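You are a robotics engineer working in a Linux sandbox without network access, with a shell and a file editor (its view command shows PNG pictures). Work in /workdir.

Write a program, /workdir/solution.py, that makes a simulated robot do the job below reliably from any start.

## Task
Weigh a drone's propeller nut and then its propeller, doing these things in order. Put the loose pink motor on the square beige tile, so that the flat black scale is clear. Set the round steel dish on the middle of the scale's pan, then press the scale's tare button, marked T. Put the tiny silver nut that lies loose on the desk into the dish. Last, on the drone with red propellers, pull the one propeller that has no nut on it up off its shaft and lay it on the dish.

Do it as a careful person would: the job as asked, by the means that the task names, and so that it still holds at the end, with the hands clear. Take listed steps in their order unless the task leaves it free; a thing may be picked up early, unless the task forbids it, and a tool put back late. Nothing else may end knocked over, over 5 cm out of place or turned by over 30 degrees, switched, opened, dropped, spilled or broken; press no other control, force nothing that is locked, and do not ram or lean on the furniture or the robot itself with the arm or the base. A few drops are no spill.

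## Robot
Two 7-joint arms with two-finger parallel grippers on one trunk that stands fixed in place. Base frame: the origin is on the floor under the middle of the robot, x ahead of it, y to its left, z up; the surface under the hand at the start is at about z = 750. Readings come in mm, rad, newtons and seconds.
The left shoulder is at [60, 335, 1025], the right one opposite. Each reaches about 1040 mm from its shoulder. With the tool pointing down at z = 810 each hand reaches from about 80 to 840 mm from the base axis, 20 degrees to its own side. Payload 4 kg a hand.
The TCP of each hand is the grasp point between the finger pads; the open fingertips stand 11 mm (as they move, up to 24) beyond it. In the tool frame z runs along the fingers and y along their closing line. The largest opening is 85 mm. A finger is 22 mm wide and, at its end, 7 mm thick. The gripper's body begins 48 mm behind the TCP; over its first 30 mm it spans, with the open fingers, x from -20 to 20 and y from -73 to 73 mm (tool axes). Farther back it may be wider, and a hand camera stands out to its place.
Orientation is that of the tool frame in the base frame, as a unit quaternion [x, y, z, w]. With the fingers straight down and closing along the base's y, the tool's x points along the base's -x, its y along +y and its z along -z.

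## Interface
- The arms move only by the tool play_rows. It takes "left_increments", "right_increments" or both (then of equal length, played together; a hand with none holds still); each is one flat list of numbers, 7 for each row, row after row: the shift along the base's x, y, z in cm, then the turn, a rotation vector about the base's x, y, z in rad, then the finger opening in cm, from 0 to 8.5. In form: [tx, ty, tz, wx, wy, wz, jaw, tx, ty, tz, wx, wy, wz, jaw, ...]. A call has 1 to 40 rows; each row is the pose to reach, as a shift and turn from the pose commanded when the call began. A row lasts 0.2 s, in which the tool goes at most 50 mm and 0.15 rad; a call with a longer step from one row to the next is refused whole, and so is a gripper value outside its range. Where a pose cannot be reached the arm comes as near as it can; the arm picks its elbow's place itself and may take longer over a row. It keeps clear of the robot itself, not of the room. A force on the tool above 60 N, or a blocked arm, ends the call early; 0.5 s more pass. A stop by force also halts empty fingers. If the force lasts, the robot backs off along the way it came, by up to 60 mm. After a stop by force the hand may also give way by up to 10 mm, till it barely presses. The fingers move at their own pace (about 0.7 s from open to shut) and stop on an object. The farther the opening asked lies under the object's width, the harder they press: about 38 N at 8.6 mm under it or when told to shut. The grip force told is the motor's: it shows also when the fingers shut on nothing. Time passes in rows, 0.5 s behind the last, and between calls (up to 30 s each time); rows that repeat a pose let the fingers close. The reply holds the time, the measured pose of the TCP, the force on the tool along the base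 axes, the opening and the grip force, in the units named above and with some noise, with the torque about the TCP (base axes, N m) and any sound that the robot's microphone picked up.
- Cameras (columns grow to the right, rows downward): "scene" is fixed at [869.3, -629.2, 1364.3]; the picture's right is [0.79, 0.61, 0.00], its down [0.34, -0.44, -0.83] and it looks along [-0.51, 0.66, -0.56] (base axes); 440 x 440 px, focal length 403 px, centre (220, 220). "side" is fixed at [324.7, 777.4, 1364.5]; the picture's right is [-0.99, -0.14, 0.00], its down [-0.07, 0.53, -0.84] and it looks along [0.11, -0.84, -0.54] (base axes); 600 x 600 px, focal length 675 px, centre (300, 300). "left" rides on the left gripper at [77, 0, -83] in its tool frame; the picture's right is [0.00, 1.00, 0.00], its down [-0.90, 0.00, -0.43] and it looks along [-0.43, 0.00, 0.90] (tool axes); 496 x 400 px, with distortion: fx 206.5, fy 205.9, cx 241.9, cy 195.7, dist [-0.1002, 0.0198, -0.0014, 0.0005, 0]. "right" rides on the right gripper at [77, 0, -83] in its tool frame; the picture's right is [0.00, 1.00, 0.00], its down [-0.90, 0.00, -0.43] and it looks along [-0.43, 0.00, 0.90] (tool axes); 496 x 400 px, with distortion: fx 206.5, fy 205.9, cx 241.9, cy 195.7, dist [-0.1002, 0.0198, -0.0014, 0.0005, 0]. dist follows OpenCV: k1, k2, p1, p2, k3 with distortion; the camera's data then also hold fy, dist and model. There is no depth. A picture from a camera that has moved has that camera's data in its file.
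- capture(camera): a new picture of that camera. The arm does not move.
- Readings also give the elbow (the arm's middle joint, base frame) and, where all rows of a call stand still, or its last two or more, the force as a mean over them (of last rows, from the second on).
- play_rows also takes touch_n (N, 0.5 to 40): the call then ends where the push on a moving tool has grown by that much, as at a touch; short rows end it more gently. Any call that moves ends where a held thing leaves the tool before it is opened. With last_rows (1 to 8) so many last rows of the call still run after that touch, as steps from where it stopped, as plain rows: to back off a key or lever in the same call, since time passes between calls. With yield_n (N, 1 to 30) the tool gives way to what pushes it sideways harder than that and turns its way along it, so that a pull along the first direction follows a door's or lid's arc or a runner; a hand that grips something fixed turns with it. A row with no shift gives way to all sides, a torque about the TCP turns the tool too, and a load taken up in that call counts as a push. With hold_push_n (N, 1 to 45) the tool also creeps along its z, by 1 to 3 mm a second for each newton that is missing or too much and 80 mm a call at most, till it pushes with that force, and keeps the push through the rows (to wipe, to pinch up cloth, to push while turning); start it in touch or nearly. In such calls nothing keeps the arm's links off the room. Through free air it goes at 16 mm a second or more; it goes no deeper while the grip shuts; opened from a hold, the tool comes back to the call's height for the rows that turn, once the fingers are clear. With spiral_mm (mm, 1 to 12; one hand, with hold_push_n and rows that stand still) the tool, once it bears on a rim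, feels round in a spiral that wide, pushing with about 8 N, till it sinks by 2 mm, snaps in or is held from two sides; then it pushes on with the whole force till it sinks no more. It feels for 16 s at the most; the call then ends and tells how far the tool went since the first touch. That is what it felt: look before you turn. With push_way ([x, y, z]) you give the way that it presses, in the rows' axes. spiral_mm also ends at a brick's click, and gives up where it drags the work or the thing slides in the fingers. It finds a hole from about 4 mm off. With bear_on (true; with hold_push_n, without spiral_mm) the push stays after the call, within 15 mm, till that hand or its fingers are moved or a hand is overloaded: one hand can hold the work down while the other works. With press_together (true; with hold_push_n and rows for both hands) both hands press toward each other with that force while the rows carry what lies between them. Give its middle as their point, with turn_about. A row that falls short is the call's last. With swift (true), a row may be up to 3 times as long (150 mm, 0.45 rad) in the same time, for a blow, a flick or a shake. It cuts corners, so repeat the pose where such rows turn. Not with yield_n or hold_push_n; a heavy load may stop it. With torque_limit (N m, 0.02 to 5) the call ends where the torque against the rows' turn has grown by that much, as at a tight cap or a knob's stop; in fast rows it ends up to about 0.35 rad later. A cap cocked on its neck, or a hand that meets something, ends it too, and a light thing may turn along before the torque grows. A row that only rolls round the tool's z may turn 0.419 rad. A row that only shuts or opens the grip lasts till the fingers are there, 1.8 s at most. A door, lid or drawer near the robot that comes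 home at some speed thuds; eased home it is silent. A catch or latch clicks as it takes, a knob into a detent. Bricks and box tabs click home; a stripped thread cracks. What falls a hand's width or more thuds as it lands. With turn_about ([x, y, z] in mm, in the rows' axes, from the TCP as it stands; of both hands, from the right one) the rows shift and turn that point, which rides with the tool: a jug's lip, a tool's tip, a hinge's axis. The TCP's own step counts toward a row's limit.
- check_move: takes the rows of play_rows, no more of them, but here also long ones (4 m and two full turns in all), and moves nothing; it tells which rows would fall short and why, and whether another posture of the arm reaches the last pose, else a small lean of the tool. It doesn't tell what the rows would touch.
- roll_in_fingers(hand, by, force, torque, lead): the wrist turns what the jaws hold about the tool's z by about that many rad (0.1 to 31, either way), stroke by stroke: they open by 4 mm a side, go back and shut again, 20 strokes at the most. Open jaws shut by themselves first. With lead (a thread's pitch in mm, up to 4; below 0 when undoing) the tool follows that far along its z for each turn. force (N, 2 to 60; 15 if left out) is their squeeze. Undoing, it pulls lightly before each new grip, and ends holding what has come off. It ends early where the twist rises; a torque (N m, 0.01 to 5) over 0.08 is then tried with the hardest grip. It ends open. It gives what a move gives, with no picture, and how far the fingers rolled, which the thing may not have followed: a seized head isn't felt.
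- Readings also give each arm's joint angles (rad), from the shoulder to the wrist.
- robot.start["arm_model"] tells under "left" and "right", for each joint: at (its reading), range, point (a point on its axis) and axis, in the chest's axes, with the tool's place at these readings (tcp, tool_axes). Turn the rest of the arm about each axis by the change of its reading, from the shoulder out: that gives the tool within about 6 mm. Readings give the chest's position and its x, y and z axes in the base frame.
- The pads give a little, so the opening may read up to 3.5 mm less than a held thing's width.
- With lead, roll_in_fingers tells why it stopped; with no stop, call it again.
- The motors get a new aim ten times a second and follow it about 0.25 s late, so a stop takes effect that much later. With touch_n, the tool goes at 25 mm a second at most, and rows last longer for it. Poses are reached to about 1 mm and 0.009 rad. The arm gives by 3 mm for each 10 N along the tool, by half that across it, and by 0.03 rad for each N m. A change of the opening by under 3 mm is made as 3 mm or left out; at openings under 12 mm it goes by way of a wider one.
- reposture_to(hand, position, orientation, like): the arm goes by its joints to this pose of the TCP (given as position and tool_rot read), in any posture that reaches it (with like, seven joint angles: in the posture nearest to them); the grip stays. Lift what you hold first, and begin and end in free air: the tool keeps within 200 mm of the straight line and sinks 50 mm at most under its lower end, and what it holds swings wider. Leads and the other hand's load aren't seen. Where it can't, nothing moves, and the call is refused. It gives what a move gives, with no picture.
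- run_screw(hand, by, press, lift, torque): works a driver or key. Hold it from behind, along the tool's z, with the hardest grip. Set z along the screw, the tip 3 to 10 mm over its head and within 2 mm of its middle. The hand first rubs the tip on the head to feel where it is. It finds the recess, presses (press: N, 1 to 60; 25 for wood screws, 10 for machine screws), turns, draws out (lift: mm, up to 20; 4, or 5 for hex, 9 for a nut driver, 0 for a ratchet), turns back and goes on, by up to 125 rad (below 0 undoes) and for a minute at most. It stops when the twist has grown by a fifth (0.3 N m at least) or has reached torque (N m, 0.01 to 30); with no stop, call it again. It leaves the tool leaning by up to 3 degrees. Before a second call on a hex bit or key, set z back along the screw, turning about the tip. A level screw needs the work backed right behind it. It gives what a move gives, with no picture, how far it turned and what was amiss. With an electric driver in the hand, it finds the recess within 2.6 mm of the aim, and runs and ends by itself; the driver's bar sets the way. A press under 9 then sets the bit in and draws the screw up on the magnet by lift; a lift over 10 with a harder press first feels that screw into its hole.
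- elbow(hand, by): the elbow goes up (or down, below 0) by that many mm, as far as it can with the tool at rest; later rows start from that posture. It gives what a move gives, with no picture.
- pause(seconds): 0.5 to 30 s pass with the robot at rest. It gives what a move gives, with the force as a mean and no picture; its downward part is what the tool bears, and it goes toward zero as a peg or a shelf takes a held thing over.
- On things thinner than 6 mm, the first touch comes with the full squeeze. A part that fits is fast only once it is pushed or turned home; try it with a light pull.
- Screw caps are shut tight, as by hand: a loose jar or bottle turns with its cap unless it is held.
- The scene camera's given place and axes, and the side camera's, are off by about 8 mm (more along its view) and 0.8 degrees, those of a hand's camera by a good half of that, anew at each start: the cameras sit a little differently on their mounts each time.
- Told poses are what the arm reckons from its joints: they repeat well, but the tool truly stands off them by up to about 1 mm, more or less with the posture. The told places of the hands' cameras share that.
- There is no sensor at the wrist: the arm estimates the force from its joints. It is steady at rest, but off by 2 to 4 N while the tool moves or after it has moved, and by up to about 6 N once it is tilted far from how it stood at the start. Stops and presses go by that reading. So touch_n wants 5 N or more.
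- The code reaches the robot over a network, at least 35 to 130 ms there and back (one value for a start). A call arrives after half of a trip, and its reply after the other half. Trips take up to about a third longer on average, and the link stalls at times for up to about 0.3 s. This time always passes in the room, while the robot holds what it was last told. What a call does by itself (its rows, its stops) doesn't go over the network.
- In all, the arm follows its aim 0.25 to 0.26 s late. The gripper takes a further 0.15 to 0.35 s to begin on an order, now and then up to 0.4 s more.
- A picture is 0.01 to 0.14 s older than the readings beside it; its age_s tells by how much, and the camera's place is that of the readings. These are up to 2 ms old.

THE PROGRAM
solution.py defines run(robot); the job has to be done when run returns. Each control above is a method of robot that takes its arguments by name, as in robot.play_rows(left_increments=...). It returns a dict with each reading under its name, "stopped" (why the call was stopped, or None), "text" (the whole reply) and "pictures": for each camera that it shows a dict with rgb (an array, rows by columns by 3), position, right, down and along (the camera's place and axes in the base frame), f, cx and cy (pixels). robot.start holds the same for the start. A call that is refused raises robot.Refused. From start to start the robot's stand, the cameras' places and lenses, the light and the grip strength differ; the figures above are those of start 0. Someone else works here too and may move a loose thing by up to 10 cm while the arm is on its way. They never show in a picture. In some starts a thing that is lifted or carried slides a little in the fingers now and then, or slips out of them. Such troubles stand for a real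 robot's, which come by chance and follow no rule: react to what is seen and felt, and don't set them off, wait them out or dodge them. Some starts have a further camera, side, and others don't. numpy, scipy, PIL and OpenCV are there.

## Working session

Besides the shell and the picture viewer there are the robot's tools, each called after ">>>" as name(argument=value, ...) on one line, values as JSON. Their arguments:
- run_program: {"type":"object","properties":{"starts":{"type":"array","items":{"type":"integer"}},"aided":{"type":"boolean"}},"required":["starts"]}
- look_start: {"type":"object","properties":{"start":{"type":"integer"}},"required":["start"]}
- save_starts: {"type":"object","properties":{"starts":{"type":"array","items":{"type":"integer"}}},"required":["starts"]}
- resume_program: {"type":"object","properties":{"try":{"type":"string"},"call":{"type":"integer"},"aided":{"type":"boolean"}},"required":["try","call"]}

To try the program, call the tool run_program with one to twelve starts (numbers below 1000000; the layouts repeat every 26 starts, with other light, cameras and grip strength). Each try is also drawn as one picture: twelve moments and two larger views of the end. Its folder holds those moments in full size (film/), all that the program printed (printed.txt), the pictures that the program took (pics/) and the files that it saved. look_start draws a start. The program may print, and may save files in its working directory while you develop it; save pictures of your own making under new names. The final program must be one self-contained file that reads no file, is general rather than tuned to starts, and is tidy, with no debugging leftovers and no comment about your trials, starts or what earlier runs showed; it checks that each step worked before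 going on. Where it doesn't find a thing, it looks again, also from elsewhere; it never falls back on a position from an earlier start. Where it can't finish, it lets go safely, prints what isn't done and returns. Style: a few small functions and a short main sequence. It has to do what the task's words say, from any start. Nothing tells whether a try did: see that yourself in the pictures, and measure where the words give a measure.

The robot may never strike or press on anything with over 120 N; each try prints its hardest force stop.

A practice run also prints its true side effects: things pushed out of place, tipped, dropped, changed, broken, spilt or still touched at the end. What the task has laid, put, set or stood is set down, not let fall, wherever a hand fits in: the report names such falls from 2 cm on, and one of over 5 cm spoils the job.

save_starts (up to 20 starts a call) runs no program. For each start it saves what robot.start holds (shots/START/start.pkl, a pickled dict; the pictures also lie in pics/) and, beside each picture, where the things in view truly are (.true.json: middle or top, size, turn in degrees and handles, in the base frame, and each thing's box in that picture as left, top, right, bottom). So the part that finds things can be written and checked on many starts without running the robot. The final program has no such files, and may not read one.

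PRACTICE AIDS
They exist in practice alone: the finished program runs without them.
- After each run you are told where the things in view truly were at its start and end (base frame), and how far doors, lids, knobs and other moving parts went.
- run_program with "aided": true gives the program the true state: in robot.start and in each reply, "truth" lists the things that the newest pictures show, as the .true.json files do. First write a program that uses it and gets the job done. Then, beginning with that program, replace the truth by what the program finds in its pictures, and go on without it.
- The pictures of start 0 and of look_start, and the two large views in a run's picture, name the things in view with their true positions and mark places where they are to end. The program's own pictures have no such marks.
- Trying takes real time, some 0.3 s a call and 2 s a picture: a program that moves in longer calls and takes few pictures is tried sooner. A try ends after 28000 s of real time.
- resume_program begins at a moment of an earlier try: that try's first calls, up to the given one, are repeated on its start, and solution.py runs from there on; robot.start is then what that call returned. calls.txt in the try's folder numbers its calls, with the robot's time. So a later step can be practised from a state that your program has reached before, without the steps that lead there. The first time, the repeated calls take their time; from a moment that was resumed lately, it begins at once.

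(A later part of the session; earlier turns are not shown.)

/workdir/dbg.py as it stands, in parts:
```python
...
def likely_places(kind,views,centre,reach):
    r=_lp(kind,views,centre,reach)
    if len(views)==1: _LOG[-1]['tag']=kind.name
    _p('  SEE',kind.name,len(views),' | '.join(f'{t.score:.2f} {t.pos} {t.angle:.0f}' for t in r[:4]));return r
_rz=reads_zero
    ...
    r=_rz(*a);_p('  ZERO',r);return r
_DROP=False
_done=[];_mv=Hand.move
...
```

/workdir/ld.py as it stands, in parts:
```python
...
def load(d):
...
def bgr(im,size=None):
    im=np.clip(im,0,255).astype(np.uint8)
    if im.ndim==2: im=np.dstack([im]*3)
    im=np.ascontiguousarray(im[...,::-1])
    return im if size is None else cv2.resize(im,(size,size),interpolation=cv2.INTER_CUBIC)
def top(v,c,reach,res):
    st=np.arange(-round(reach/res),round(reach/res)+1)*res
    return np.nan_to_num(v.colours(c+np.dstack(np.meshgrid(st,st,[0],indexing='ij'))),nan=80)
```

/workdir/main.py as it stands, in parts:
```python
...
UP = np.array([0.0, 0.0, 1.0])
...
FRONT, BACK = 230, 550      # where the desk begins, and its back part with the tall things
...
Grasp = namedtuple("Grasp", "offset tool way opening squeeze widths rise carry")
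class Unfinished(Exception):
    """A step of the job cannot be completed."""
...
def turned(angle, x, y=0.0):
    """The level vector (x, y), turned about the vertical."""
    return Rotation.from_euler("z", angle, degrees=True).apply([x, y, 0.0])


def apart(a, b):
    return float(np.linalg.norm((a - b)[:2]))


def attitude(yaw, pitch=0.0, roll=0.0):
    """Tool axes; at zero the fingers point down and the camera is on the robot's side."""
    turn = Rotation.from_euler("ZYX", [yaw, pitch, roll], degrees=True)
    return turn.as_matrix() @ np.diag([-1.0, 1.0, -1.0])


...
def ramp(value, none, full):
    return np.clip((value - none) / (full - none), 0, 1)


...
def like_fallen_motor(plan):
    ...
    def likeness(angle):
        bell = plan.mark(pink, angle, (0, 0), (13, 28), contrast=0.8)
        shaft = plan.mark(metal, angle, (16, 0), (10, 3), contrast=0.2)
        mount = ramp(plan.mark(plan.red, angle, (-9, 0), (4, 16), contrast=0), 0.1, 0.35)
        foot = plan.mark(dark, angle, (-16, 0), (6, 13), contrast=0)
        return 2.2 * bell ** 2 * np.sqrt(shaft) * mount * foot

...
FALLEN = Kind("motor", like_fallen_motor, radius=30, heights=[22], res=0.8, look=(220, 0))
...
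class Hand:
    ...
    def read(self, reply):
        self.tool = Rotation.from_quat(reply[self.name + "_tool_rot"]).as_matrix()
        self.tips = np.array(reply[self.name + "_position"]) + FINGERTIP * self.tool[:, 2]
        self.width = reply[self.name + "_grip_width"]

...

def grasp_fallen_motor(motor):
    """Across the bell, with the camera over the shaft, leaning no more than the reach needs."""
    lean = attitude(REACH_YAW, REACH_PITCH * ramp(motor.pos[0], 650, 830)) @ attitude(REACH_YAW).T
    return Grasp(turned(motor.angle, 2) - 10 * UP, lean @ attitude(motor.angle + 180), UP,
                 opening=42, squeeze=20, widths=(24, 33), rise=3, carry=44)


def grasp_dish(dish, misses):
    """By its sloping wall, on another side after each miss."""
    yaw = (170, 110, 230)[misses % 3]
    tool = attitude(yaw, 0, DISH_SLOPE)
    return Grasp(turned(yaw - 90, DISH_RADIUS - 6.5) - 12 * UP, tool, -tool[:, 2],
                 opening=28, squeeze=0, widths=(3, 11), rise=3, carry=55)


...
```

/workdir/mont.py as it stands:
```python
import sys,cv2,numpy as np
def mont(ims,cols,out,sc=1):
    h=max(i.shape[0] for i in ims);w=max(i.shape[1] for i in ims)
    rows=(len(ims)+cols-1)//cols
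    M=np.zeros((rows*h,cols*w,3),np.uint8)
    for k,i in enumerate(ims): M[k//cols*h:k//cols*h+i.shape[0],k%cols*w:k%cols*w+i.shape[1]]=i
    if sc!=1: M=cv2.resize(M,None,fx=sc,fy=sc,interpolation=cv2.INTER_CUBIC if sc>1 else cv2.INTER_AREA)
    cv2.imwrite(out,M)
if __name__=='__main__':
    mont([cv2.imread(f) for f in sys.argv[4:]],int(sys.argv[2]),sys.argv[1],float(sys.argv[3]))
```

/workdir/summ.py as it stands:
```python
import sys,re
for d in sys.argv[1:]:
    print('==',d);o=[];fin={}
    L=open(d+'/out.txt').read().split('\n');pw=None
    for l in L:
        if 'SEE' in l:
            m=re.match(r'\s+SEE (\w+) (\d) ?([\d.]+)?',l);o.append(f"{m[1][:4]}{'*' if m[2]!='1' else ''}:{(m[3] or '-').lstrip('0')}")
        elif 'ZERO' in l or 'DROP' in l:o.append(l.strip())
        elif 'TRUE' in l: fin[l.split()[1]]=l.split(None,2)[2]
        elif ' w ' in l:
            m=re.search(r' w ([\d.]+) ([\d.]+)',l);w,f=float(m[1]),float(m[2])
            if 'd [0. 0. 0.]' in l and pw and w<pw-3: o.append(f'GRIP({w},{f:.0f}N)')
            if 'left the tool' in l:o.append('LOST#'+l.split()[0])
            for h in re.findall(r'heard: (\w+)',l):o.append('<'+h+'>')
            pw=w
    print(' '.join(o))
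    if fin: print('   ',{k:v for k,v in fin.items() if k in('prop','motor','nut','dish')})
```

>>> run_program(starts=[23,24,27,28], aided=true)

```text
start 23: the program ran to its end; ended at 414 s after 168 calls; force stops 0; side effects: spare motor3 tipped; speaker second was pushed out of place; picture: runs/020_start23/film.png
truly, at the start (base frame, mm): spare 2306 motor middle [440.0, 50.0, 774.0], turned -90.0 degrees; ceramic charging tile top [800.0, -10.0, 756.0], turned -90.0 degrees; parts dish middle [430.0, 240.0, 762.0], turned -90.0 degrees; kitchen scale pan top [448.0, 50.0, 768.0], turned -90.0 degrees; kitchen scale tare button middle [344.0, -5.0, 769.0], slid to -0.0 (shut 0.0, open 2.0); propeller nut middle [460.0, -100.0, 754.0], turned -90.0 degrees; nut dish top [430.0, 240.0, 757.0], turned -90.0 degrees; red drone nose starboard motor middle [415.0, -241.0, 776.0], turned to 0.0 degrees (shut 0.0, open 360.0); red drone nose strap tab middle [476.0, -303.0, 796.0], turned to -0.0 degrees (shut 0.0, open 70.0); red drone nose battery strap middle [472.0, -328.0, 790.0], slid to -0.0 (shut -3.0, open 3.0); red nose starboard propeller middle [408.0, -250.0, 786.0], turned -90.0 degrees; propeller nut middle [547.0, -263.0, 794.0], turned -90.0 degrees; red drone tail battery strap middle [511.0, -360.0, 792.0], slid to -0.0 (shut -3.0, open 3.0); red drone power socket middle [565.0, -351.0, 807.0], turned to 8.0 degrees (shut -15.0, open 45.0); red drone tail strap tab middle [507.0, -385.0, 797.0], turned to -0.0 degrees (shut 0.0, open 70.0); red tail starboard propeller middle [544.0, -251.0, 786.0], turned -90.0 degrees
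truly, at the end (base frame, mm): spare 2306 motor middle [863.0, -76.0, 760.0], turned 88.0 degrees; ceramic charging tile top [801.0, -8.0, 756.0], turned -91.0 degrees; parts dish middle [430.0, 240.0, 762.0], turned -90.0 degrees; kitchen scale pan top [448.0, 50.0, 768.0], turned -90.0 degrees; kitchen scale tare button middle [344.0, -5.0, 769.0], slid to -0.0 (shut 0.0, open 2.0); propeller nut middle [460.0, -100.0, 754.0], turned -90.0 degrees; nut dish top [430.0, 240.0, 757.0], turned -90.0 degrees; red drone nose starboard motor middle [415.0, -241.0, 776.0], turned to 0.0 degrees (shut 0.0, open 360.0); propeller nut middle [386.0, -419.0, 793.0], turned -89.0 degrees; red nose port propeller middle [390.0, -431.0, 786.0], turned -89.0 degrees; propeller nut middle [423.0, -474.0, 795.0], turned -90.0 degrees; amber nose starboard propeller middle [427.0, -462.0, 788.0], turned -90.0 degrees; red drone nose port motor middle [386.0, -419.0, 775.0], turned to 0.3 degrees (shut 0.0, open 360.0); red drone tail strap tab middle [507.0, -385.0, 797.0], turned to -0.0 degrees (shut 0.0, open 70.0); red drone nose battery strap middle [472.0, -328.0, 790.0], slid to -0.0 (shut -3.0, open 3.0); red drone nose strap tab middle [476.0, -303.0, 796.0], turned to -0.0 degrees (shut 0.0, open 70.0)
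truly, parts that move: kitchen scale tare button slides from 0 (shut) to 2 (open) mm: -0 at the start, -0 to -0 on the way, -0 at the end; red drone nose starboard motor turns from 0 (shut) to 360 (open) degrees: 0 at the start, 0 to 0 on the way, 0 at the end; red drone nose strap tab turns from 0 (shut) to 70 (open) degrees: -0 at the start, -0 to -0 on the way, -0 at the end; red drone nose battery strap slides from -3 (shut) to 3 (open) mm: -0 at the start, -0 to -0 on the way, -0 at the end; red drone tail battery strap slides from -3 (shut) to 3 (open) mm: -0 at the start, -0 to -0 on the way, -0 at the end; red drone power socket turns from -15 (shut) to 45 (open) degrees: 8 at the start, 8 to 8 on the way, 8 at the end; red drone tail strap tab turns from 0 (shut) to 70 (open) degrees: -0 at the start, -0 to -0 on the way, -0 at the end; red drone nose port motor turns from 0 (shut) to 360 (open) degrees: 0.3 at the start, 0.3 to 0.3 on the way, 0.3 at the end
Not done: motor on the tile, dish on the scale, tare, nut in the dish, propeller on the dish (the motor could not be put on the tile).

start 24: the program ran to its end; ended at 436 s after 193 calls; force stops 0; side effects: none; picture: runs/020_start24/film.png
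truly, at the start (base frame, mm): spare 2306 motor middle [390.0, 100.0, 774.0], turned -90.0 degrees; ceramic charging tile top [750.0, 40.0, 756.0], turned -90.0 degrees; parts dish middle [380.0, 290.0, 762.0], turned -90.0 degrees; kitchen scale pan top [398.0, 100.0, 768.0], turned -90.0 degrees; kitchen scale tare button middle [294.0, 45.0, 769.0], slid to -0.0 (shut 0.0, open 2.0); propeller nut middle [410.0, -50.0, 754.0], turned -90.0 degrees; nut dish top [380.0, 290.0, 757.0], turned -90.0 degrees; red drone nose starboard motor middle [365.0, -191.0, 776.0], turned to 0.0 degrees (shut 0.0, open 360.0); yellow battery middle [545.0, 200.0, 768.0], turned -90.0 degrees; spare 2306 motor bell middle [398.0, 100.0, 787.0], turned to 0.0 degrees (shut 0.0, open 360.0); yellow battery red lead middle [551.0, 99.0, 762.0]; propeller nut middle [497.0, -213.0, 794.0], turned -90.0 degrees; yellow battery black lead middle [543.0, 99.0, 758.0]; blue battery middle [635.0, 200.0, 766.0], turned -90.0 degrees; red nose starboard propeller middle [358.0, -200.0, 786.0], turned -90.0 degrees; red tail starboard propeller middle [494.0, -201.0, 786.0], turned -90.0 degrees
truly, at the end (base frame, mm): spare 2306 motor middle [740.0, 39.0, 762.0], turned -100.0 degrees; ceramic charging tile top [750.0, 40.0, 756.0], turned -90.0 degrees; parts dish middle [399.0, 103.0, 780.0], turned -89.0 degrees; kitchen scale pan top [398.0, 100.0, 768.0], turned -90.0 degrees; kitchen scale tare button middle [294.0, 45.0, 769.0], slid to -0.0 (shut 0.0, open 2.0); propeller nut middle [398.0, 102.0, 779.0], turned -90.0 degrees; nut dish top [399.0, 103.0, 775.0], turned -89.0 degrees; red drone nose starboard motor middle [364.0, -191.0, 776.0], turned to -5.8 degrees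 (shut 0.0, open 360.0); propeller nut middle [373.0, -424.0, 795.0], turned -91.0 degrees; amber nose starboard propeller middle [378.0, -412.0, 788.0], turned -91.0 degrees; propeller nut middle [470.0, -389.0, 793.0], turned -89.0 degrees; propeller nut middle [336.0, -369.0, 793.0], turned -88.0 degrees; amber drone nose strap tab middle [434.0, -507.0, 810.0], turned to -0.0 degrees (shut 0.0, open 70.0); red drone tail strap tab middle [458.0, -334.0, 797.0], turned to -0.0 degrees (shut 0.0, open 70.0); red tail port propeller middle [465.0, -378.0, 785.0], turned -89.0 degrees; red nose port propeller middle [341.0, -381.0, 785.0], turned -88.0 degrees
truly, parts that move: kitchen scale tare button slides from 0 (shut) to 2 (open) mm: -0 at the start, -0 to 1.5 on the way, -0 at the end; red drone nose starboard motor turns from 0 (shut) to 360 (open) degrees: 0 at the start, -5.8 to 0 on the way, -5.8 at the end; spare 2306 motor bell turns from 0 (shut) to 360 (open) degrees: 0 at the start, -1.5 to 0.2 on the way, -0.9 at the end; amber drone nose strap tab turns from 0 (shut) to 70 (open) degrees: -0 at the start, -0 to -0 on the way, -0 at the end; red drone tail strap tab turns from 0 (shut) to 70 (open) degrees: -0 at the start, -0 to -0 on the way, -0 at the end; charger stop button slides from 0 (shut) to 2 (open) mm: -0 at the start, -0 to -0 on the way, -0 at the end; charger start button slides from 0 (shut) to 2 (open) mm: -0 at the start, -0 to -0 on the way, -0 at the end; charger power switch turns from -20 (shut) to 20 (open) degrees: -20 at the start, -20 to -20 on the way, -20 at the end

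start 27: the program ran to its end; ended at 289 s after 128 calls; force stops 0; side effects: spare motor3 tipped; spare 2306 motor was let fall 3 cm into its place; picture: runs/020_start27/film.png
truly, at the start (base frame, mm): spare 2306 motor middle [440.0, 50.0, 774.0], turned -90.0 degrees; ceramic charging tile top [800.0, -10.0, 756.0], turned -90.0 degrees; parts dish middle [430.0, 240.0, 762.0], turned -90.0 degrees; kitchen scale pan top [448.0, 50.0, 768.0], turned -90.0 degrees; kitchen scale tare button middle [344.0, -5.0, 769.0], slid to -0.0 (shut 0.0, open 2.0); propeller nut middle [460.0, -100.0, 754.0], turned -90.0 degrees; nut dish top [430.0, 240.0, 757.0], turned -90.0 degrees; red drone nose starboard motor middle [415.0, -241.0, 776.0], turned to 0.0 degrees (shut 0.0, open 360.0); red drone nose strap tab middle [476.0, -303.0, 796.0], turned to -0.0 degrees (shut 0.0, open 70.0); spare 2306 motor bell middle [448.0, 50.0, 787.0], turned to 0.0 degrees (shut 0.0, open 360.0); red drone nose battery strap middle [472.0, -328.0, 790.0], slid to -0.0 (shut -3.0, open 3.0); propeller nut middle [547.0, -263.0, 794.0], turned -90.0 degrees; red nose starboard propeller middle [408.0, -250.0, 786.0], turned -90.0 degrees; red drone power socket middle [565.0, -351.0, 807.0], turned to 8.0 degrees (shut -15.0, open 45.0); red drone tail battery strap middle [511.0, -360.0, 792.0], slid to -0.0 (shut -3.0, open 3.0); red tail starboard propeller middle [544.0, -251.0, 786.0], turned -90.0 degrees
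truly, at the end (base frame, mm): spare 2306 motor middle [651.0, -36.0, 761.0], turned 43.0 degrees; ceramic charging tile top [800.0, -10.0, 756.0], turned -90.0 degrees; parts dish middle [430.0, 240.0, 762.0], turned -90.0 degrees; kitchen scale pan top [448.0, 50.0, 768.0], turned -90.0 degrees; kitchen scale tare button middle [344.0, -5.0, 769.0], slid to -0.0 (shut 0.0, open 2.0); propeller nut middle [460.0, -100.0, 754.0], turned -90.0 degrees; nut dish top [430.0, 240.0, 757.0], turned -90.0 degrees; red drone nose starboard motor middle [415.0, -241.0, 776.0], turned to 0.0 degrees (shut 0.0, open 360.0); propeller nut middle [386.0, -419.0, 793.0], turned -89.0 degrees; red nose port propeller middle [390.0, -431.0, 786.0], turned -89.0 degrees; propeller nut middle [423.0, -474.0, 795.0], turned -90.0 degrees; amber nose starboard propeller middle [427.0, -462.0, 788.0], turned -90.0 degrees; red drone nose port motor middle [386.0, -419.0, 775.0], turned to 0.3 degrees (shut 0.0, open 360.0); red drone tail strap tab middle [507.0, -385.0, 797.0], turned to -0.0 degrees (shut 0.0, open 70.0); red drone nose battery strap middle [472.0, -328.0, 790.0], slid to -0.0 (shut -3.0, open 3.0); red drone nose strap tab middle [476.0, -303.0, 796.0], turned to -0.0 degrees (shut 0.0, open 70.0)
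truly, parts that move: kitchen scale tare button slides from 0 (shut) to 2 (open) mm: -0 at the start, -0 to -0 on the way, -0 at the end; red drone nose starboard motor turns from 0 (shut) to 360 (open) degrees: 0 at the start, 0 to 0 on the way, 0 at the end; red drone nose strap tab turns from 0 (shut) to 70 (open) degrees: -0 at the start, -0 to -0 on the way, -0 at the end; spare 2306 motor bell turns from 0 (shut) to 360 (open) degrees: 0 at the start, -0.2 to 2.9 on the way, 2.9 at the end; red drone nose battery strap slides from -3 (shut) to 3 (open) mm: -0 at the start, -0 to -0 on the way, -0 at the end; red drone power socket turns from -15 (shut) to 45 (open) degrees: 8 at the start, 8 to 8 on the way, 8 at the end; red drone tail battery strap slides from -3 (shut) to 3 (open) mm: -0 at the start, -0 to -0 on the way, -0 at the end; red drone tail strap tab turns from 0 (shut) to 70 (open) degrees: -0 at the start, -0 to -0 on the way, -0 at the end
Not done: motor on the tile, dish on the scale, tare, nut in the dish, propeller on the dish (the motor could not be put on the tile).

start 28: the program ran to its end; ended at 327 s after 139 calls; force stops 0; side effects: spare motor3 tipped; picture: runs/020_start28/film.png
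truly, at the start (base frame, mm): spare 2306 motor middle [390.0, 100.0, 774.0], turned -90.0 degrees; ceramic charging tile top [750.0, 40.0, 756.0], turned -90.0 degrees; parts dish middle [380.0, 290.0, 762.0], turned -90.0 degrees; kitchen scale pan top [398.0, 100.0, 768.0], turned -90.0 degrees; kitchen scale tare button middle [294.0, 45.0, 769.0], slid to -0.0 (shut 0.0, open 2.0); propeller nut middle [410.0, -50.0, 754.0], turned -90.0 degrees; nut dish top [380.0, 290.0, 757.0], turned -90.0 degrees; red drone nose starboard motor middle [365.0, -191.0, 776.0], turned to 0.0 degrees (shut 0.0, open 360.0); yellow battery middle [545.0, 200.0, 768.0], turned -90.0 degrees; spare 2306 motor bell middle [398.0, 100.0, 787.0], turned to 0.0 degrees (shut 0.0, open 360.0); yellow battery red lead middle [551.0, 99.0, 762.0]; battery checker middle [565.0, 300.0, 766.0], turned 0.0 degrees; yellow battery black lead middle [543.0, 99.0, 758.0]; blue battery middle [635.0, 200.0, 766.0], turned -90.0 degrees; red drone power socket middle [515.0, -301.0, 807.0], turned to 8.0 degrees (shut -15.0, open 45.0); propeller nut middle [497.0, -213.0, 794.0], turned -90.0 degrees
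truly, at the end (base frame, mm): spare 2306 motor middle [691.0, 17.0, 760.0], turned -37.0 degrees; ceramic charging tile top [750.0, 40.0, 756.0], turned -90.0 degrees; parts dish middle [380.0, 290.0, 762.0], turned -90.0 degrees; kitchen scale pan top [398.0, 100.0, 768.0], turned -90.0 degrees; kitchen scale tare button middle [294.0, 45.0, 769.0], slid to -0.0 (shut 0.0, open 2.0); propeller nut middle [410.0, -50.0, 754.0], turned -90.0 degrees; nut dish top [380.0, 290.0, 757.0], turned -90.0 degrees; red drone nose starboard motor middle [365.0, -191.0, 776.0], turned to 0.0 degrees (shut 0.0, open 360.0); propeller nut middle [373.0, -424.0, 795.0], turned -90.0 degrees; amber nose starboard propeller middle [377.0, -412.0, 788.0], turned -90.0 degrees; propeller nut middle [468.0, -391.0, 793.0], turned -90.0 degrees; propeller nut middle [336.0, -369.0, 793.0], turned -89.0 degrees; amber drone nose strap tab middle [434.0, -507.0, 810.0], turned to -0.0 degrees (shut 0.0, open 70.0); red drone tail strap tab middle [457.0, -335.0, 797.0], turned to -0.0 degrees (shut 0.0, open 70.0); red tail port propeller middle [464.0, -379.0, 786.0], turned -90.0 degrees; red nose port propeller middle [340.0, -381.0, 786.0], turned -89.0 degrees
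truly, parts that move: kitchen scale tare button slides from 0 (shut) to 2 (open) mm: -0 at the start, -0 to -0 on the way, -0 at the end; red drone nose starboard motor turns from 0 (shut) to 360 (open) degrees: 0 at the start, 0 to 0 on the way, 0 at the end; spare 2306 motor bell turns from 0 (shut) to 360 (open) degrees: 0 at the start, 0 to 4.6 on the way, 2 at the end; red drone power socket turns from -15 (shut) to 45 (open) degrees: 8 at the start, 8 to 8 on the way, 8 at the end; amber drone nose strap tab turns from 0 (shut) to 70 (open) degrees: -0 at the start, -0 to -0 on the way, -0 at the end; red drone tail strap tab turns from 0 (shut) to 70 (open) degrees: -0 at the start, -0 to -0 on the way, -0 at the end; charger stop button slides from 0 (shut) to 2 (open) mm: -0 at the start, -0 to -0 on the way, -0 at the end; charger start button slides from 0 (shut) to 2 (open) mm: -0 at the start, -0 to -0 on the way, -0 at the end
Not done: motor on the tile, dish on the scale, tare, nut in the dish, propeller on the dish (the motor could not be put on the tile).
```

```bash
cd /workdir && python summ.py runs/020_* | cut -c1-520; for s in 23 27 28; do echo == $s; grep "TRUE motor\| l .*stopped\|reach\|SEE motor 1" runs/020_start$s/out.txt | tail -n +6 | sed 's/ |.*//; s/stopped in.*/STOP/; s/left hand out of reach, approached as far as the arm can: //' | cut -c1-150 | tail -12; done; python - <<'E'
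from ld import *
ims=[]
for d in 'runs/020_start23','runs/020_start27','runs/020_start28':
    V=load(d);c=V[-1].T['motor']
    w=min([u for u in V if np.allclose(u.T['motor'],c,atol=3)],key=lambda u:apart(u.eye,c)+.2*u.eye[2])
    ims.append(bgr(top(w,c,100,.5),400))
cv2.imwrite('v/a.png',np.hstack(ims))
E
```

```text
== runs/020_start23
tile*:.70 tile:.89 moto*:.35 moto*:1.02 moto:- moto:1.04 moto:- moto:.98 GRIP(28.9,34N) DROPTEST 13 15 GRIP(20.4,0N) tile:.86 moto:.71 moto:.71 moto:.60 moto:.60 moto*:.39 moto*:.48 moto:.72 moto:.72 moto:.64 moto:.64 moto:.83 moto:.83 moto:.65 moto:.65 moto*:.36 moto*:.51 moto:.72 moto:.72 moto:.68 moto:.68 scal*:.98 scal:1.30 GRIP(29.2,35N) LOST#89 tile:.87 moto:.96 moto:.96 moto:1.03 moto:1.03 scal*:.98 scal:1.25 GRIP(25.5,20N) LOST#108 tile:.90 moto:1.04 moto:1.04 moto:1.14 moto:1.14 scal*:.98 scal:1.31 GRIP(21
    {'motor': '[863.0, -76.0, 760.0] 88.0 77', 'dish': '[430.0, 240.0, 762.0] -90.0 0', 'nut': '[460.0, -100.0, 754.0] -90.0 0', 'prop': '[408.0, -250.0, 786.0] -90.0 0'}
== runs/020_start24
tile*:.83 tile:.83 moto*:.21 moto*:1.00 moto:.20 moto:1.04 moto:- moto:.97 GRIP(28.7,27N) DROPTEST 6 15 GRIP(20.3,0N) tile:.87 moto:.47 moto:.59 moto*:.56 moto*:.88 moto:.56 moto:.93 moto:.25 moto:.82 GRIP(28.4,28N) DROPTEST 4 8 GRIP(20.3,0N) tile:.82 moto:.69 moto:.69 moto:.29 moto:1.00 moto:.22 moto:.80 GRIP(28.4,27N) tile:.85 moto:- moto:.98 scal*:.99 scal:1.04 dish*:.96 dish:.97 dish:.78 GRIP(6.1,27N) scal:1.04 dish:.99 scal:.99 <click> scal:1.17 ZERO True dish:.98 nut*:.81 nut:.84 nut:.77 GRIP(9.6,19N) dish:.9
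    {'motor': '[740.0, 39.0, 762.0] -100.0 0', 'dish': '[399.0, 103.0, 780.0] -89.0 0', 'nut': '[398.0, 102.0, 779.0] -90.0 0', 'prop': '[392.0, 93.0, 793.0] -88.0 0'}
== runs/020_start27
tile*:.87 tile:.86 moto*:.45 moto*:.91 moto:- moto:1.06 moto:- moto:- tile:.86 moto:.63 moto:.77 moto:- moto:1.03 moto:- moto:1.09 moto:- moto:.96 GRIP(28.5,29N) DROPTEST 11 18 GRIP(20.5,0N) tile:.88 moto:.57 moto:.57 moto*:.81 moto*:.81 moto:.97 moto:.97 scal*:.96 scal:1.22 GRIP(19.5,0N) tile:.87 moto:1.01 moto:1.01 scal*:.96 scal:1.11 tile:.89 moto:.83 moto:.83 scal*:.96 scal:1.09 tile:.87 moto:1.00 moto:1.00 scal*:.96 scal:1.10 tile:.88 moto:1.18 moto:1.18
    {'motor': '[651.0, -36.0, 761.0] 43.0 77', 'dish': '[430.0, 240.0, 762.0] -90.0 0', 'nut': '[460.0, -100.0, 754.0] -90.0 0', 'prop': '[408.0, -250.0, 786.0] -90.0 0'}
== runs/020_start28
tile*:.87 tile:.85 moto*:.23 moto*:1.02 moto:- moto:1.06 moto:- moto:.84 GRIP(28.9,23N) DROPTEST 7 15 GRIP(20.4,0N) tile:.86 moto:.75 moto:.75 moto:.96 moto:.96 scal*:.94 scal:1.12 GRIP(29.6,24N) tile:.88 moto:- moto:1.01 moto:- moto:1.03 moto:- moto:.98 GRIP(28.6,23N) DROPTEST 13 15 GRIP(20.4,0N) tile:.84 moto:.33 moto:.44 moto*:.51 moto*:.51 moto:.89 moto:.89 scal*:.92 scal:.97 tile:.83 moto:.84 moto:.84 scal*:.92 scal:.98 tile:.80 moto:.91 moto:.91 scal*:.92 scal:.93 tile:.82 moto:1.12 moto:1.12
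    {'motor': '[691.0, 17.0, 760.0] -37.0 77', 'dish': '[380.0, 290.0, 762.0] -90.0 0', 'nut': '[410.0, -50.0, 754.0] -90.0 0'}
== 23
  155 l 385.2 [845.8, -54.9, 851.8] d [  40.3   -9.8 -145.5] w 42.5 0.2 Fz 1.1 row 4 (row 4: joint 4 at its end (1 is at the shoulder); short by 29.0 
  156 l 392.4 [851.1, -56.5, 788.2] d [  9.6  -3.  -88.6] w 42.9 0.6 Fz 0.6 STOP
      TRUE motor [862.0, -75.0, 760.0] 87.0 76
  157 l 393.2 [851.3, -56.7, 788.2] d [ 0.1 -0.   3.1] w 42.9 0.3 Fz 0.3 row 1 (row 1: joint 4 at its end (1 is at the shoulder); short by 4.0 mm
      TRUE motor [863.0, -75.0, 760.0] 88.0 77
      TRUE motor [863.0, -76.0, 760.0] 88.0 77
  160 l 398.0 [849.3, -55.6, 836.2] d [ 0.  0. 60.] w 42.2 0.1 Fz -0.6 row 5 (row 5: joint 4 at its end (1 is at the shoulder); short by 12.0 m
  161 l 399.6 [847.7, -54.8, 869.9] d [  0.    0.  134.9] w 85.1 0.1 Fz -0.8 row 2 (row 2: joint 4 at its end (1 is at the shoulder); short by 34.0 m
  164 l 404.8 [819.1, -44.9, 971.3] d [175.5 -52.3   1. ] w 85.1 0.1 Fz 0.1 row 5 (row 5: joint 4 at its end (1 is at the shoulder); short by 19.0 m
  SEE motor 1 1.12 [865.9 -63.7 772. ] 35
  SEE motor 1 1.12 [865.9 -63.7 772. ] 35
  166 l 408.4 [817.6, -44.9, 983.1] d [ 0.   0.  49.9] w 85.1 0.1 Fz -0.6 row 1 (row 1: joint 4 at its end (1 is at the shoulder); short by 13.0 m
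== 27
  82 l 174.6 [659.2, -24.7, 964.6] d [ 0.   0.  88.7] w 84.8 0.0 Fz -0.2 row 3 (row 3: joint 4 at its end (1 is at the shoulder); short by 10.0 m
  SEE motor 1 1.01 [658.2 -26.7 772. ] 10
  SEE motor 1 1.01 [658.2 -26.7 772. ] 10
  92 l 203.6 [659.9, -26.1, 865.3] d [   1.3   -0.9 -144.8] w 42.5 0.1 Fz -0.8 STOP
  SEE motor 1 0.83 [658.2 -25.1 772. ] 5
  SEE motor 1 0.83 [658.2 -25.1 772. ] 5
  105 l 237.9 [661.4, -25.1, 853.5] d [   1.4   -0.8 -145. ] w 42.0 0.7 Fz 1.6 STOP
  SEE motor 1 1.00 [658.2 -25.1 772. ] 5
  SEE motor 1 1.00 [658.2 -25.1 772. ] 5
  118 l 271.0 [661.7, -24.6, 853.7] d [   0.6   -0.7 -144.9] w 42.8 0.3 Fz 1.6 STOP
  SEE motor 1 1.18 [658.2 -25.1 772. ] 5
  SEE motor 1 1.18 [658.2 -25.1 772. ] 5
== 28
  SEE motor 1 0.44 [684.2  23.2 771. ] 0
  SEE motor 1 0.89 [678.6  23.2 772. ] -170
  SEE motor 1 0.89 [678.6  23.2 772. ] -170
  103 l 237.2 [674.4, 24.7, 876.8] d [  -0.3    0.3 -145.6] w 41.5 0.1 Fz 0.1 STOP
  SEE motor 1 0.84 [678.6  24.  772. ] -170
  SEE motor 1 0.84 [678.6  24.  772. ] -170
  116 l 274.0 [675.7, 24.8, 880.6] d [   0.     0.7 -146.3] w 42.2 0.0 Fz 0.7 STOP
  SEE motor 1 0.91 [678.6  23.2 772. ] -170
  SEE motor 1 0.91 [678.6  23.2 772. ] -170
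  129 l 309.1 [675.5, 23.8, 898.4] d [  -0.5    0.1 -145.2] w 42.5 0.3 Fz 2.4 STOP
  SEE motor 1 1.12 [678.6  24.  772. ] -165
  SEE motor 1 1.12 [678.6  24.  772. ] -165
```

View /workdir/v/a.png

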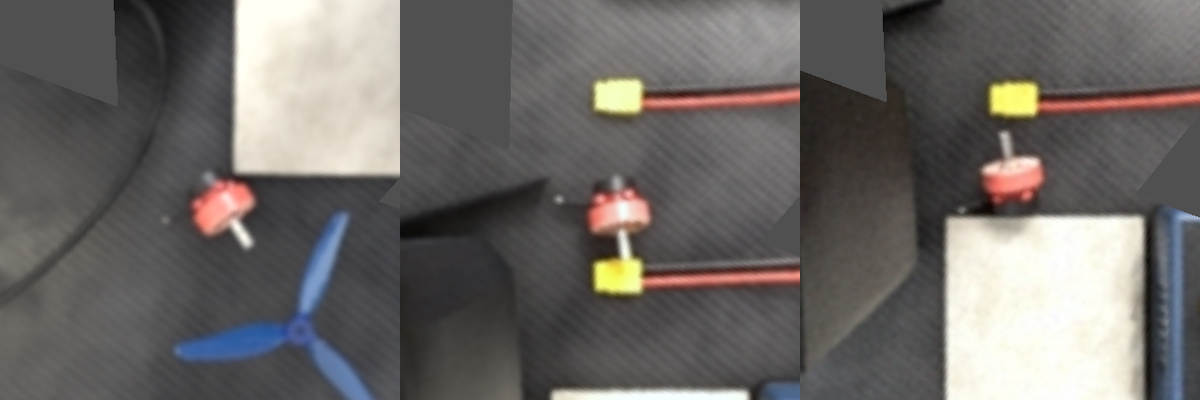

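```bash
cd /workdir && python - <<'E'
s=open('main.py').read()
a=s.index('def grasp_fallen_motor');b=s.index('def grasp_dish')
s=s[:a]+'''def grasp_fallen_motor(motor):
    """Across the bell with the camera over the shaft; at the back, leaning to the arm's own side."""
    lean = attitude(130, 20 * ramp(motor.pos[0] - BACK, 0, 70)) @ attitude(130).T
    return Grasp(turned(motor.angle, 2) - 10 * UP, lean @ attitude(motor.angle + 180), UP,
                 opening=37, squeeze=20, widths=(24, 33), rise=0, carry=44)


'''+s[b:]
s=s.replace("return 2.2 * bell","return 2.5 * bell")
open('main.py','w').write(s)
d=open('dbg.py').read()
d=d.replace("    if len(views)==1: _LOG","    if kind is FALLEN: return r\n    if len(views)==1: _LOG").replace("{t.angle:.0f}'","{t.angle:.0f} {\"F\"*t.fallen}'")
open('dbg.py','w').write(d)
E
(cat main.py; sed 's/^_DROP=False/_DROP={20:2}/' dbg.py; cat <<'E'
def grasp_dish(*a): raise Unfinished('test over')
E
) > solution.py; python -c "import solution" ; rm -f out.txt
```

```text
(no output)
```

>>> run_program(starts=[23,27,28,29], aided=true)

```text
start 23: the program ran to its end; ended at 301 s after 141 calls; force stops 0; side effects: none; picture: runs/021_start23/film.png
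truly, at the start (base frame, mm): spare 2306 motor middle [440.0, 50.0, 774.0], turned -90.0 degrees; ceramic charging tile top [800.0, -10.0, 756.0], turned -90.0 degrees; parts dish middle [430.0, 240.0, 762.0], turned -90.0 degrees; kitchen scale pan top [448.0, 50.0, 768.0], turned -90.0 degrees; kitchen scale tare button middle [344.0, -5.0, 769.0], slid to -0.0 (shut 0.0, open 2.0); propeller nut middle [460.0, -100.0, 754.0], turned -90.0 degrees; nut dish top [430.0, 240.0, 757.0], turned -90.0 degrees; red drone nose starboard motor middle [415.0, -241.0, 776.0], turned to 0.0 degrees (shut 0.0, open 360.0); red drone nose strap tab middle [476.0, -303.0, 796.0], turned to -0.0 degrees (shut 0.0, open 70.0); red drone nose battery strap middle [472.0, -328.0, 790.0], slid to -0.0 (shut -3.0, open 3.0); red nose starboard propeller middle [408.0, -250.0, 786.0], turned -90.0 degrees; propeller nut middle [547.0, -263.0, 794.0], turned -90.0 degrees; red drone tail battery strap middle [511.0, -360.0, 792.0], slid to -0.0 (shut -3.0, open 3.0); red drone power socket middle [565.0, -351.0, 807.0], turned to 8.0 degrees (shut -15.0, open 45.0); red drone tail strap tab middle [507.0, -385.0, 797.0], turned to -0.0 degrees (shut 0.0, open 70.0); red tail starboard propeller middle [544.0, -251.0, 786.0], turned -90.0 degrees
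truly, at the end (base frame, mm): spare 2306 motor middle [792.0, -10.0, 762.0], turned -98.0 degrees; ceramic charging tile top [800.0, -10.0, 756.0], turned -90.0 degrees; parts dish middle [430.0, 240.0, 762.0], turned -90.0 degrees; kitchen scale pan top [448.0, 50.0, 768.0], turned -90.0 degrees; kitchen scale tare button middle [344.0, -5.0, 769.0], slid to -0.0 (shut 0.0, open 2.0); propeller nut middle [460.0, -100.0, 754.0], turned -90.0 degrees; nut dish top [430.0, 240.0, 757.0], turned -90.0 degrees; red drone nose starboard motor middle [415.0, -241.0, 776.0], turned to 0.0 degrees (shut 0.0, open 360.0); propeller nut middle [386.0, -419.0, 793.0], turned -89.0 degrees; red nose port propeller middle [390.0, -431.0, 786.0], turned -89.0 degrees; propeller nut middle [423.0, -474.0, 795.0], turned -90.0 degrees; amber nose starboard propeller middle [427.0, -462.0, 788.0], turned -90.0 degrees; red drone nose port motor middle [386.0, -419.0, 775.0], turned to 0.3 degrees (shut 0.0, open 360.0); red drone tail strap tab middle [507.0, -385.0, 797.0], turned to -0.0 degrees (shut 0.0, open 70.0); red drone nose battery strap middle [472.0, -328.0, 790.0], slid to -0.0 (shut -3.0, open 3.0); red drone nose strap tab middle [476.0, -303.0, 796.0], turned to -0.0 degrees (shut 0.0, open 70.0)
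truly, parts that move: kitchen scale tare button slides from 0 (shut) to 2 (open) mm: -0 at the start, -0 to -0 on the way, -0 at the end; red drone nose starboard motor turns from 0 (shut) to 360 (open) degrees: 0 at the start, 0 to 0 on the way, 0 at the end; red drone nose strap tab turns from 0 (shut) to 70 (open) degrees: -0 at the start, -0 to -0 on the way, -0 at the end; red drone nose battery strap slides from -3 (shut) to 3 (open) mm: -0 at the start, -0 to -0 on the way, -0 at the end; red drone tail battery strap slides from -3 (shut) to 3 (open) mm: -0 at the start, -0 to -0 on the way, -0 at the end; red drone power socket turns from -15 (shut) to 45 (open) degrees: 8 at the start, 8 to 8 on the way, 8 at the end; red drone tail strap tab turns from 0 (shut) to 70 (open) degrees: -0 at the start, -0 to -0 on the way, -0 at the end; red drone nose port motor turns from 0 (shut) to 360 (open) degrees: 0.3 at the start, 0.3 to 0.3 on the way, 0.3 at the end
Not done: dish on the scale, tare, nut in the dish, propeller on the dish (test over).

start 27: the program ran to its end; ended at 182 s after 94 calls; force stops 0; side effects: spare motor3 tipped; picture: runs/021_start27/film.png
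truly, at the start (base frame, mm): spare 2306 motor middle [440.0, 50.0, 774.0], turned -90.0 degrees; ceramic charging tile top [800.0, -10.0, 756.0], turned -90.0 degrees; parts dish middle [430.0, 240.0, 762.0], turned -90.0 degrees; kitchen scale pan top [448.0, 50.0, 768.0], turned -90.0 degrees; kitchen scale tare button middle [344.0, -5.0, 769.0], slid to -0.0 (shut 0.0, open 2.0); propeller nut middle [460.0, -100.0, 754.0], turned -90.0 degrees; nut dish top [430.0, 240.0, 757.0], turned -90.0 degrees; red drone nose starboard motor middle [415.0, -241.0, 776.0], turned to 0.0 degrees (shut 0.0, open 360.0); red drone nose strap tab middle [476.0, -303.0, 796.0], turned to -0.0 degrees (shut 0.0, open 70.0); spare 2306 motor bell middle [448.0, 50.0, 787.0], turned to 0.0 degrees (shut 0.0, open 360.0); red drone nose battery strap middle [472.0, -328.0, 790.0], slid to -0.0 (shut -3.0, open 3.0); propeller nut middle [547.0, -263.0, 794.0], turned -90.0 degrees; red nose starboard propeller middle [408.0, -250.0, 786.0], turned -90.0 degrees; red drone power socket middle [565.0, -351.0, 807.0], turned to 8.0 degrees (shut -15.0, open 45.0); red drone tail battery strap middle [511.0, -360.0, 792.0], slid to -0.0 (shut -3.0, open 3.0); red tail starboard propeller middle [544.0, -251.0, 786.0], turned -90.0 degrees
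truly, at the end (base frame, mm): spare 2306 motor middle [692.0, -14.0, 770.0], turned -117.0 degrees; ceramic charging tile top [800.0, -10.0, 756.0], turned -90.0 degrees; parts dish middle [430.0, 240.0, 762.0], turned -90.0 degrees; kitchen scale pan top [448.0, 50.0, 768.0], turned -90.0 degrees; kitchen scale tare button middle [344.0, -5.0, 769.0], slid to -0.0 (shut 0.0, open 2.0); propeller nut middle [460.0, -100.0, 754.0], turned -90.0 degrees; nut dish top [430.0, 240.0, 757.0], turned -90.0 degrees; red drone nose starboard motor middle [415.0, -241.0, 776.0], turned to 0.0 degrees (shut 0.0, open 360.0); propeller nut middle [386.0, -419.0, 793.0], turned -89.0 degrees; red nose port propeller middle [390.0, -431.0, 786.0], turned -89.0 degrees; propeller nut middle [423.0, -474.0, 795.0], turned -90.0 degrees; amber nose starboard propeller middle [427.0, -462.0, 788.0], turned -90.0 degrees; red drone nose port motor middle [386.0, -419.0, 775.0], turned to 0.3 degrees (shut 0.0, open 360.0); red drone tail strap tab middle [507.0, -385.0, 797.0], turned to -0.0 degrees (shut 0.0, open 70.0); red drone nose battery strap middle [472.0, -328.0, 790.0], slid to -0.0 (shut -3.0, open 3.0); red drone nose strap tab middle [476.0, -303.0, 796.0], turned to -0.0 degrees (shut 0.0, open 70.0)
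truly, parts that move: kitchen scale tare button slides from 0 (shut) to 2 (open) mm: -0 at the start, -0 to -0 on the way, -0 at the end; red drone nose starboard motor turns from 0 (shut) to 360 (open) degrees: 0 at the start, 0 to 0 on the way, 0 at the end; red drone nose strap tab turns from 0 (shut) to 70 (open) degrees: -0 at the start, -0 to -0 on the way, -0 at the end; spare 2306 motor bell turns from 0 (shut) to 360 (open) degrees: 0 at the start, -0.7 to 0 on the way, -0.7 at the end; red drone nose battery strap slides from -3 (shut) to 3 (open) mm: -0 at the start, -0 to -0 on the way, -0 at the end; red drone power socket turns from -15 (shut) to 45 (open) degrees: 8 at the start, 8 to 8 on the way, 8 at the end; red drone tail battery strap slides from -3 (shut) to 3 (open) mm: -0 at the start, -0 to -0 on the way, -0 at the end; red drone tail strap tab turns from 0 (shut) to 70 (open) degrees: -0 at the start, -0 to -0 on the way, -0 at the end
Not done: motor on the tile, dish on the scale, tare, nut in the dish, propeller on the dish (the motor was not found).

start 28: the program ran to its end; ended at 195 s after 104 calls; force stops 0; side effects: none; picture: runs/021_start28/film.png
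truly, at the start (base frame, mm): spare 2306 motor middle [390.0, 100.0, 774.0], turned -90.0 degrees; ceramic charging tile top [750.0, 40.0, 756.0], turned -90.0 degrees; parts dish middle [380.0, 290.0, 762.0], turned -90.0 degrees; kitchen scale pan top [398.0, 100.0, 768.0], turned -90.0 degrees; kitchen scale tare button middle [294.0, 45.0, 769.0], slid to -0.0 (shut 0.0, open 2.0); propeller nut middle [410.0, -50.0, 754.0], turned -90.0 degrees; nut dish top [380.0, 290.0, 757.0], turned -90.0 degrees; red drone nose starboard motor middle [365.0, -191.0, 776.0], turned to 0.0 degrees (shut 0.0, open 360.0); yellow battery middle [545.0, 200.0, 768.0], turned -90.0 degrees; spare 2306 motor bell middle [398.0, 100.0, 787.0], turned to 0.0 degrees (shut 0.0, open 360.0); yellow battery red lead middle [551.0, 99.0, 762.0]; battery checker middle [565.0, 300.0, 766.0], turned 0.0 degrees; yellow battery black lead middle [543.0, 99.0, 758.0]; blue battery middle [635.0, 200.0, 766.0], turned -90.0 degrees; red drone power socket middle [515.0, -301.0, 807.0], turned to 8.0 degrees (shut -15.0, open 45.0); propeller nut middle [497.0, -213.0, 794.0], turned -90.0 degrees
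truly, at the end (base frame, mm): spare 2306 motor middle [301.0, 121.0, 774.0], turned -97.0 degrees; ceramic charging tile top [750.0, 40.0, 756.0], turned -90.0 degrees; parts dish middle [380.0, 290.0, 762.0], turned -90.0 degrees; kitchen scale pan top [398.0, 100.0, 768.0], turned -90.0 degrees; kitchen scale tare button middle [294.0, 45.0, 769.0], slid to -0.0 (shut 0.0, open 2.0); propeller nut middle [410.0, -50.0, 754.0], turned -90.0 degrees; nut dish top [380.0, 290.0, 757.0], turned -90.0 degrees; red drone nose starboard motor middle [365.0, -191.0, 776.0], turned to 0.0 degrees (shut 0.0, open 360.0); propeller nut middle [373.0, -424.0, 795.0], turned -90.0 degrees; amber nose starboard propeller middle [377.0, -412.0, 788.0], turned -90.0 degrees; propeller nut middle [468.0, -391.0, 793.0], turned -90.0 degrees; propeller nut middle [336.0, -369.0, 793.0], turned -89.0 degrees; amber drone nose strap tab middle [434.0, -507.0, 810.0], turned to -0.0 degrees (shut 0.0, open 70.0); red drone tail strap tab middle [457.0, -335.0, 797.0], turned to -0.0 degrees (shut 0.0, open 70.0); red tail port propeller middle [464.0, -379.0, 786.0], turned -90.0 degrees; red nose port propeller middle [340.0, -381.0, 786.0], turned -89.0 degrees
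truly, parts that move: kitchen scale tare button slides from 0 (shut) to 2 (open) mm: -0 at the start, -0 to -0 on the way, -0 at the end; red drone nose starboard motor turns from 0 (shut) to 360 (open) degrees: 0 at the start, 0 to 0 on the way, 0 at the end; spare 2306 motor bell turns from 0 (shut) to 360 (open) degrees: 0 at the start, 0 to 0 on the way, 0 at the end; red drone power socket turns from -15 (shut) to 45 (open) degrees: 8 at the start, 8 to 8 on the way, 8 at the end; amber drone nose strap tab turns from 0 (shut) to 70 (open) degrees: -0 at the start, -0 to -0 on the way, -0 at the end; red drone tail strap tab turns from 0 (shut) to 70 (open) degrees: -0 at the start, -0 to -0 on the way, -0 at the end; charger stop button slides from 0 (shut) to 2 (open) mm: -0 at the start, -0 to -0 on the way, -0 at the end; charger start button slides from 0 (shut) to 2 (open) mm: -0 at the start, -0 to -0 on the way, -0 at the end
Not done: motor on the tile, dish on the scale, tare, nut in the dish, propeller on the dish (the motor could not be put on the tile).

start 29: the program ran to its end; ended at 246 s after 110 calls; force stops 0; side effects: none; picture: runs/021_start29/film.png
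truly, at the start (base frame, mm): spare 2306 motor middle [390.0, 50.0, 774.0], turned -90.0 degrees; ceramic charging tile top [750.0, -10.0, 756.0], turned -90.0 degrees; parts dish middle [380.0, 240.0, 762.0], turned -90.0 degrees; kitchen scale pan top [398.0, 50.0, 768.0], turned -90.0 degrees; kitchen scale tare button middle [294.0, -5.0, 769.0], slid to -0.0 (shut 0.0, open 2.0); propeller nut middle [410.0, -100.0, 754.0], turned -90.0 degrees; nut dish top [380.0, 240.0, 757.0], turned -90.0 degrees; red drone nose starboard motor middle [365.0, -241.0, 776.0], turned to 0.0 degrees (shut 0.0, open 360.0); propeller nut middle [497.0, -263.0, 794.0], turned -90.0 degrees; red drone nose strap tab middle [426.0, -303.0, 796.0], turned to -0.0 degrees (shut 0.0, open 70.0); red drone power socket middle [515.0, -351.0, 807.0], turned to 8.0 degrees (shut -15.0, open 45.0); red tail starboard propeller middle [494.0, -251.0, 786.0], turned -90.0 degrees; red drone nose battery strap middle [422.0, -328.0, 790.0], slid to -0.0 (shut -3.0, open 3.0); red drone tail starboard motor middle [497.0, -263.0, 776.0], turned to -0.3 degrees (shut 0.0, open 360.0); red drone tail battery strap middle [461.0, -360.0, 792.0], slid to -0.0 (shut -3.0, open 3.0); red drone power wires middle [504.0, -356.0, 788.0], turned to -0.0 degrees (shut -10.0, open 10.0)
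truly, at the end (base frame, mm): spare 2306 motor middle [741.0, -12.0, 762.0], turned -88.0 degrees; ceramic charging tile top [750.0, -10.0, 756.0], turned -90.0 degrees; parts dish middle [380.0, 240.0, 762.0], turned -90.0 degrees; kitchen scale pan top [398.0, 50.0, 768.0], turned -90.0 degrees; kitchen scale tare button middle [294.0, -5.0, 769.0], slid to -0.0 (shut 0.0, open 2.0); propeller nut middle [410.0, -100.0, 754.0], turned -90.0 degrees; nut dish top [380.0, 240.0, 757.0], turned -90.0 degrees; red drone nose starboard motor middle [365.0, -241.0, 776.0], turned to 0.0 degrees (shut 0.0, open 360.0); red drone tail strap tab middle [457.0, -385.0, 797.0], turned to -0.0 degrees (shut 0.0, open 70.0); propeller nut middle [336.0, -419.0, 793.0], turned -89.0 degrees; propeller nut middle [373.0, -474.0, 795.0], turned -90.0 degrees; red drone tail battery strap middle [461.0, -360.0, 792.0], slid to -0.0 (shut -3.0, open 3.0); propeller nut middle [468.0, -441.0, 793.0], turned -90.0 degrees; red drone nose battery strap middle [422.0, -328.0, 790.0], slid to -0.0 (shut -3.0, open 3.0); red nose port propeller middle [340.0, -431.0, 786.0], turned -89.0 degrees; amber nose starboard propeller middle [377.0, -462.0, 788.0], turned -90.0 degrees
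truly, parts that move: kitchen scale tare button slides from 0 (shut) to 2 (open) mm: -0 at the start, -0 to -0 on the way, -0 at the end; red drone nose starboard motor turns from 0 (shut) to 360 (open) degrees: 0 at the start, 0 to 0 on the way, 0 at the end; red drone nose strap tab turns from 0 (shut) to 70 (open) degrees: -0 at the start, -0 to -0 on the way, -0 at the end; red drone power socket turns from -15 (shut) to 45 (open) degrees: 8 at the start, 8 to 8 on the way, 8 at the end; red drone nose battery strap slides from -3 (shut) to 3 (open) mm: -0 at the start, -0 to -0 on the way, -0 at the end; red drone tail starboard motor turns from 0 (shut) to 360 (open) degrees: -0.3 at the start, -0.3 to -0.3 on the way, -0.3 at the end; red drone tail battery strap slides from -3 (shut) to 3 (open) mm: -0 at the start, -0 to -0 on the way, -0 at the end; red drone power wires turns from -10 (shut) to 10 (open) degrees: -0 at the start, -0 to -0 on the way, -0 at the end
Not done: dish on the scale, tare, nut in the dish, propeller on the dish (test over).
```

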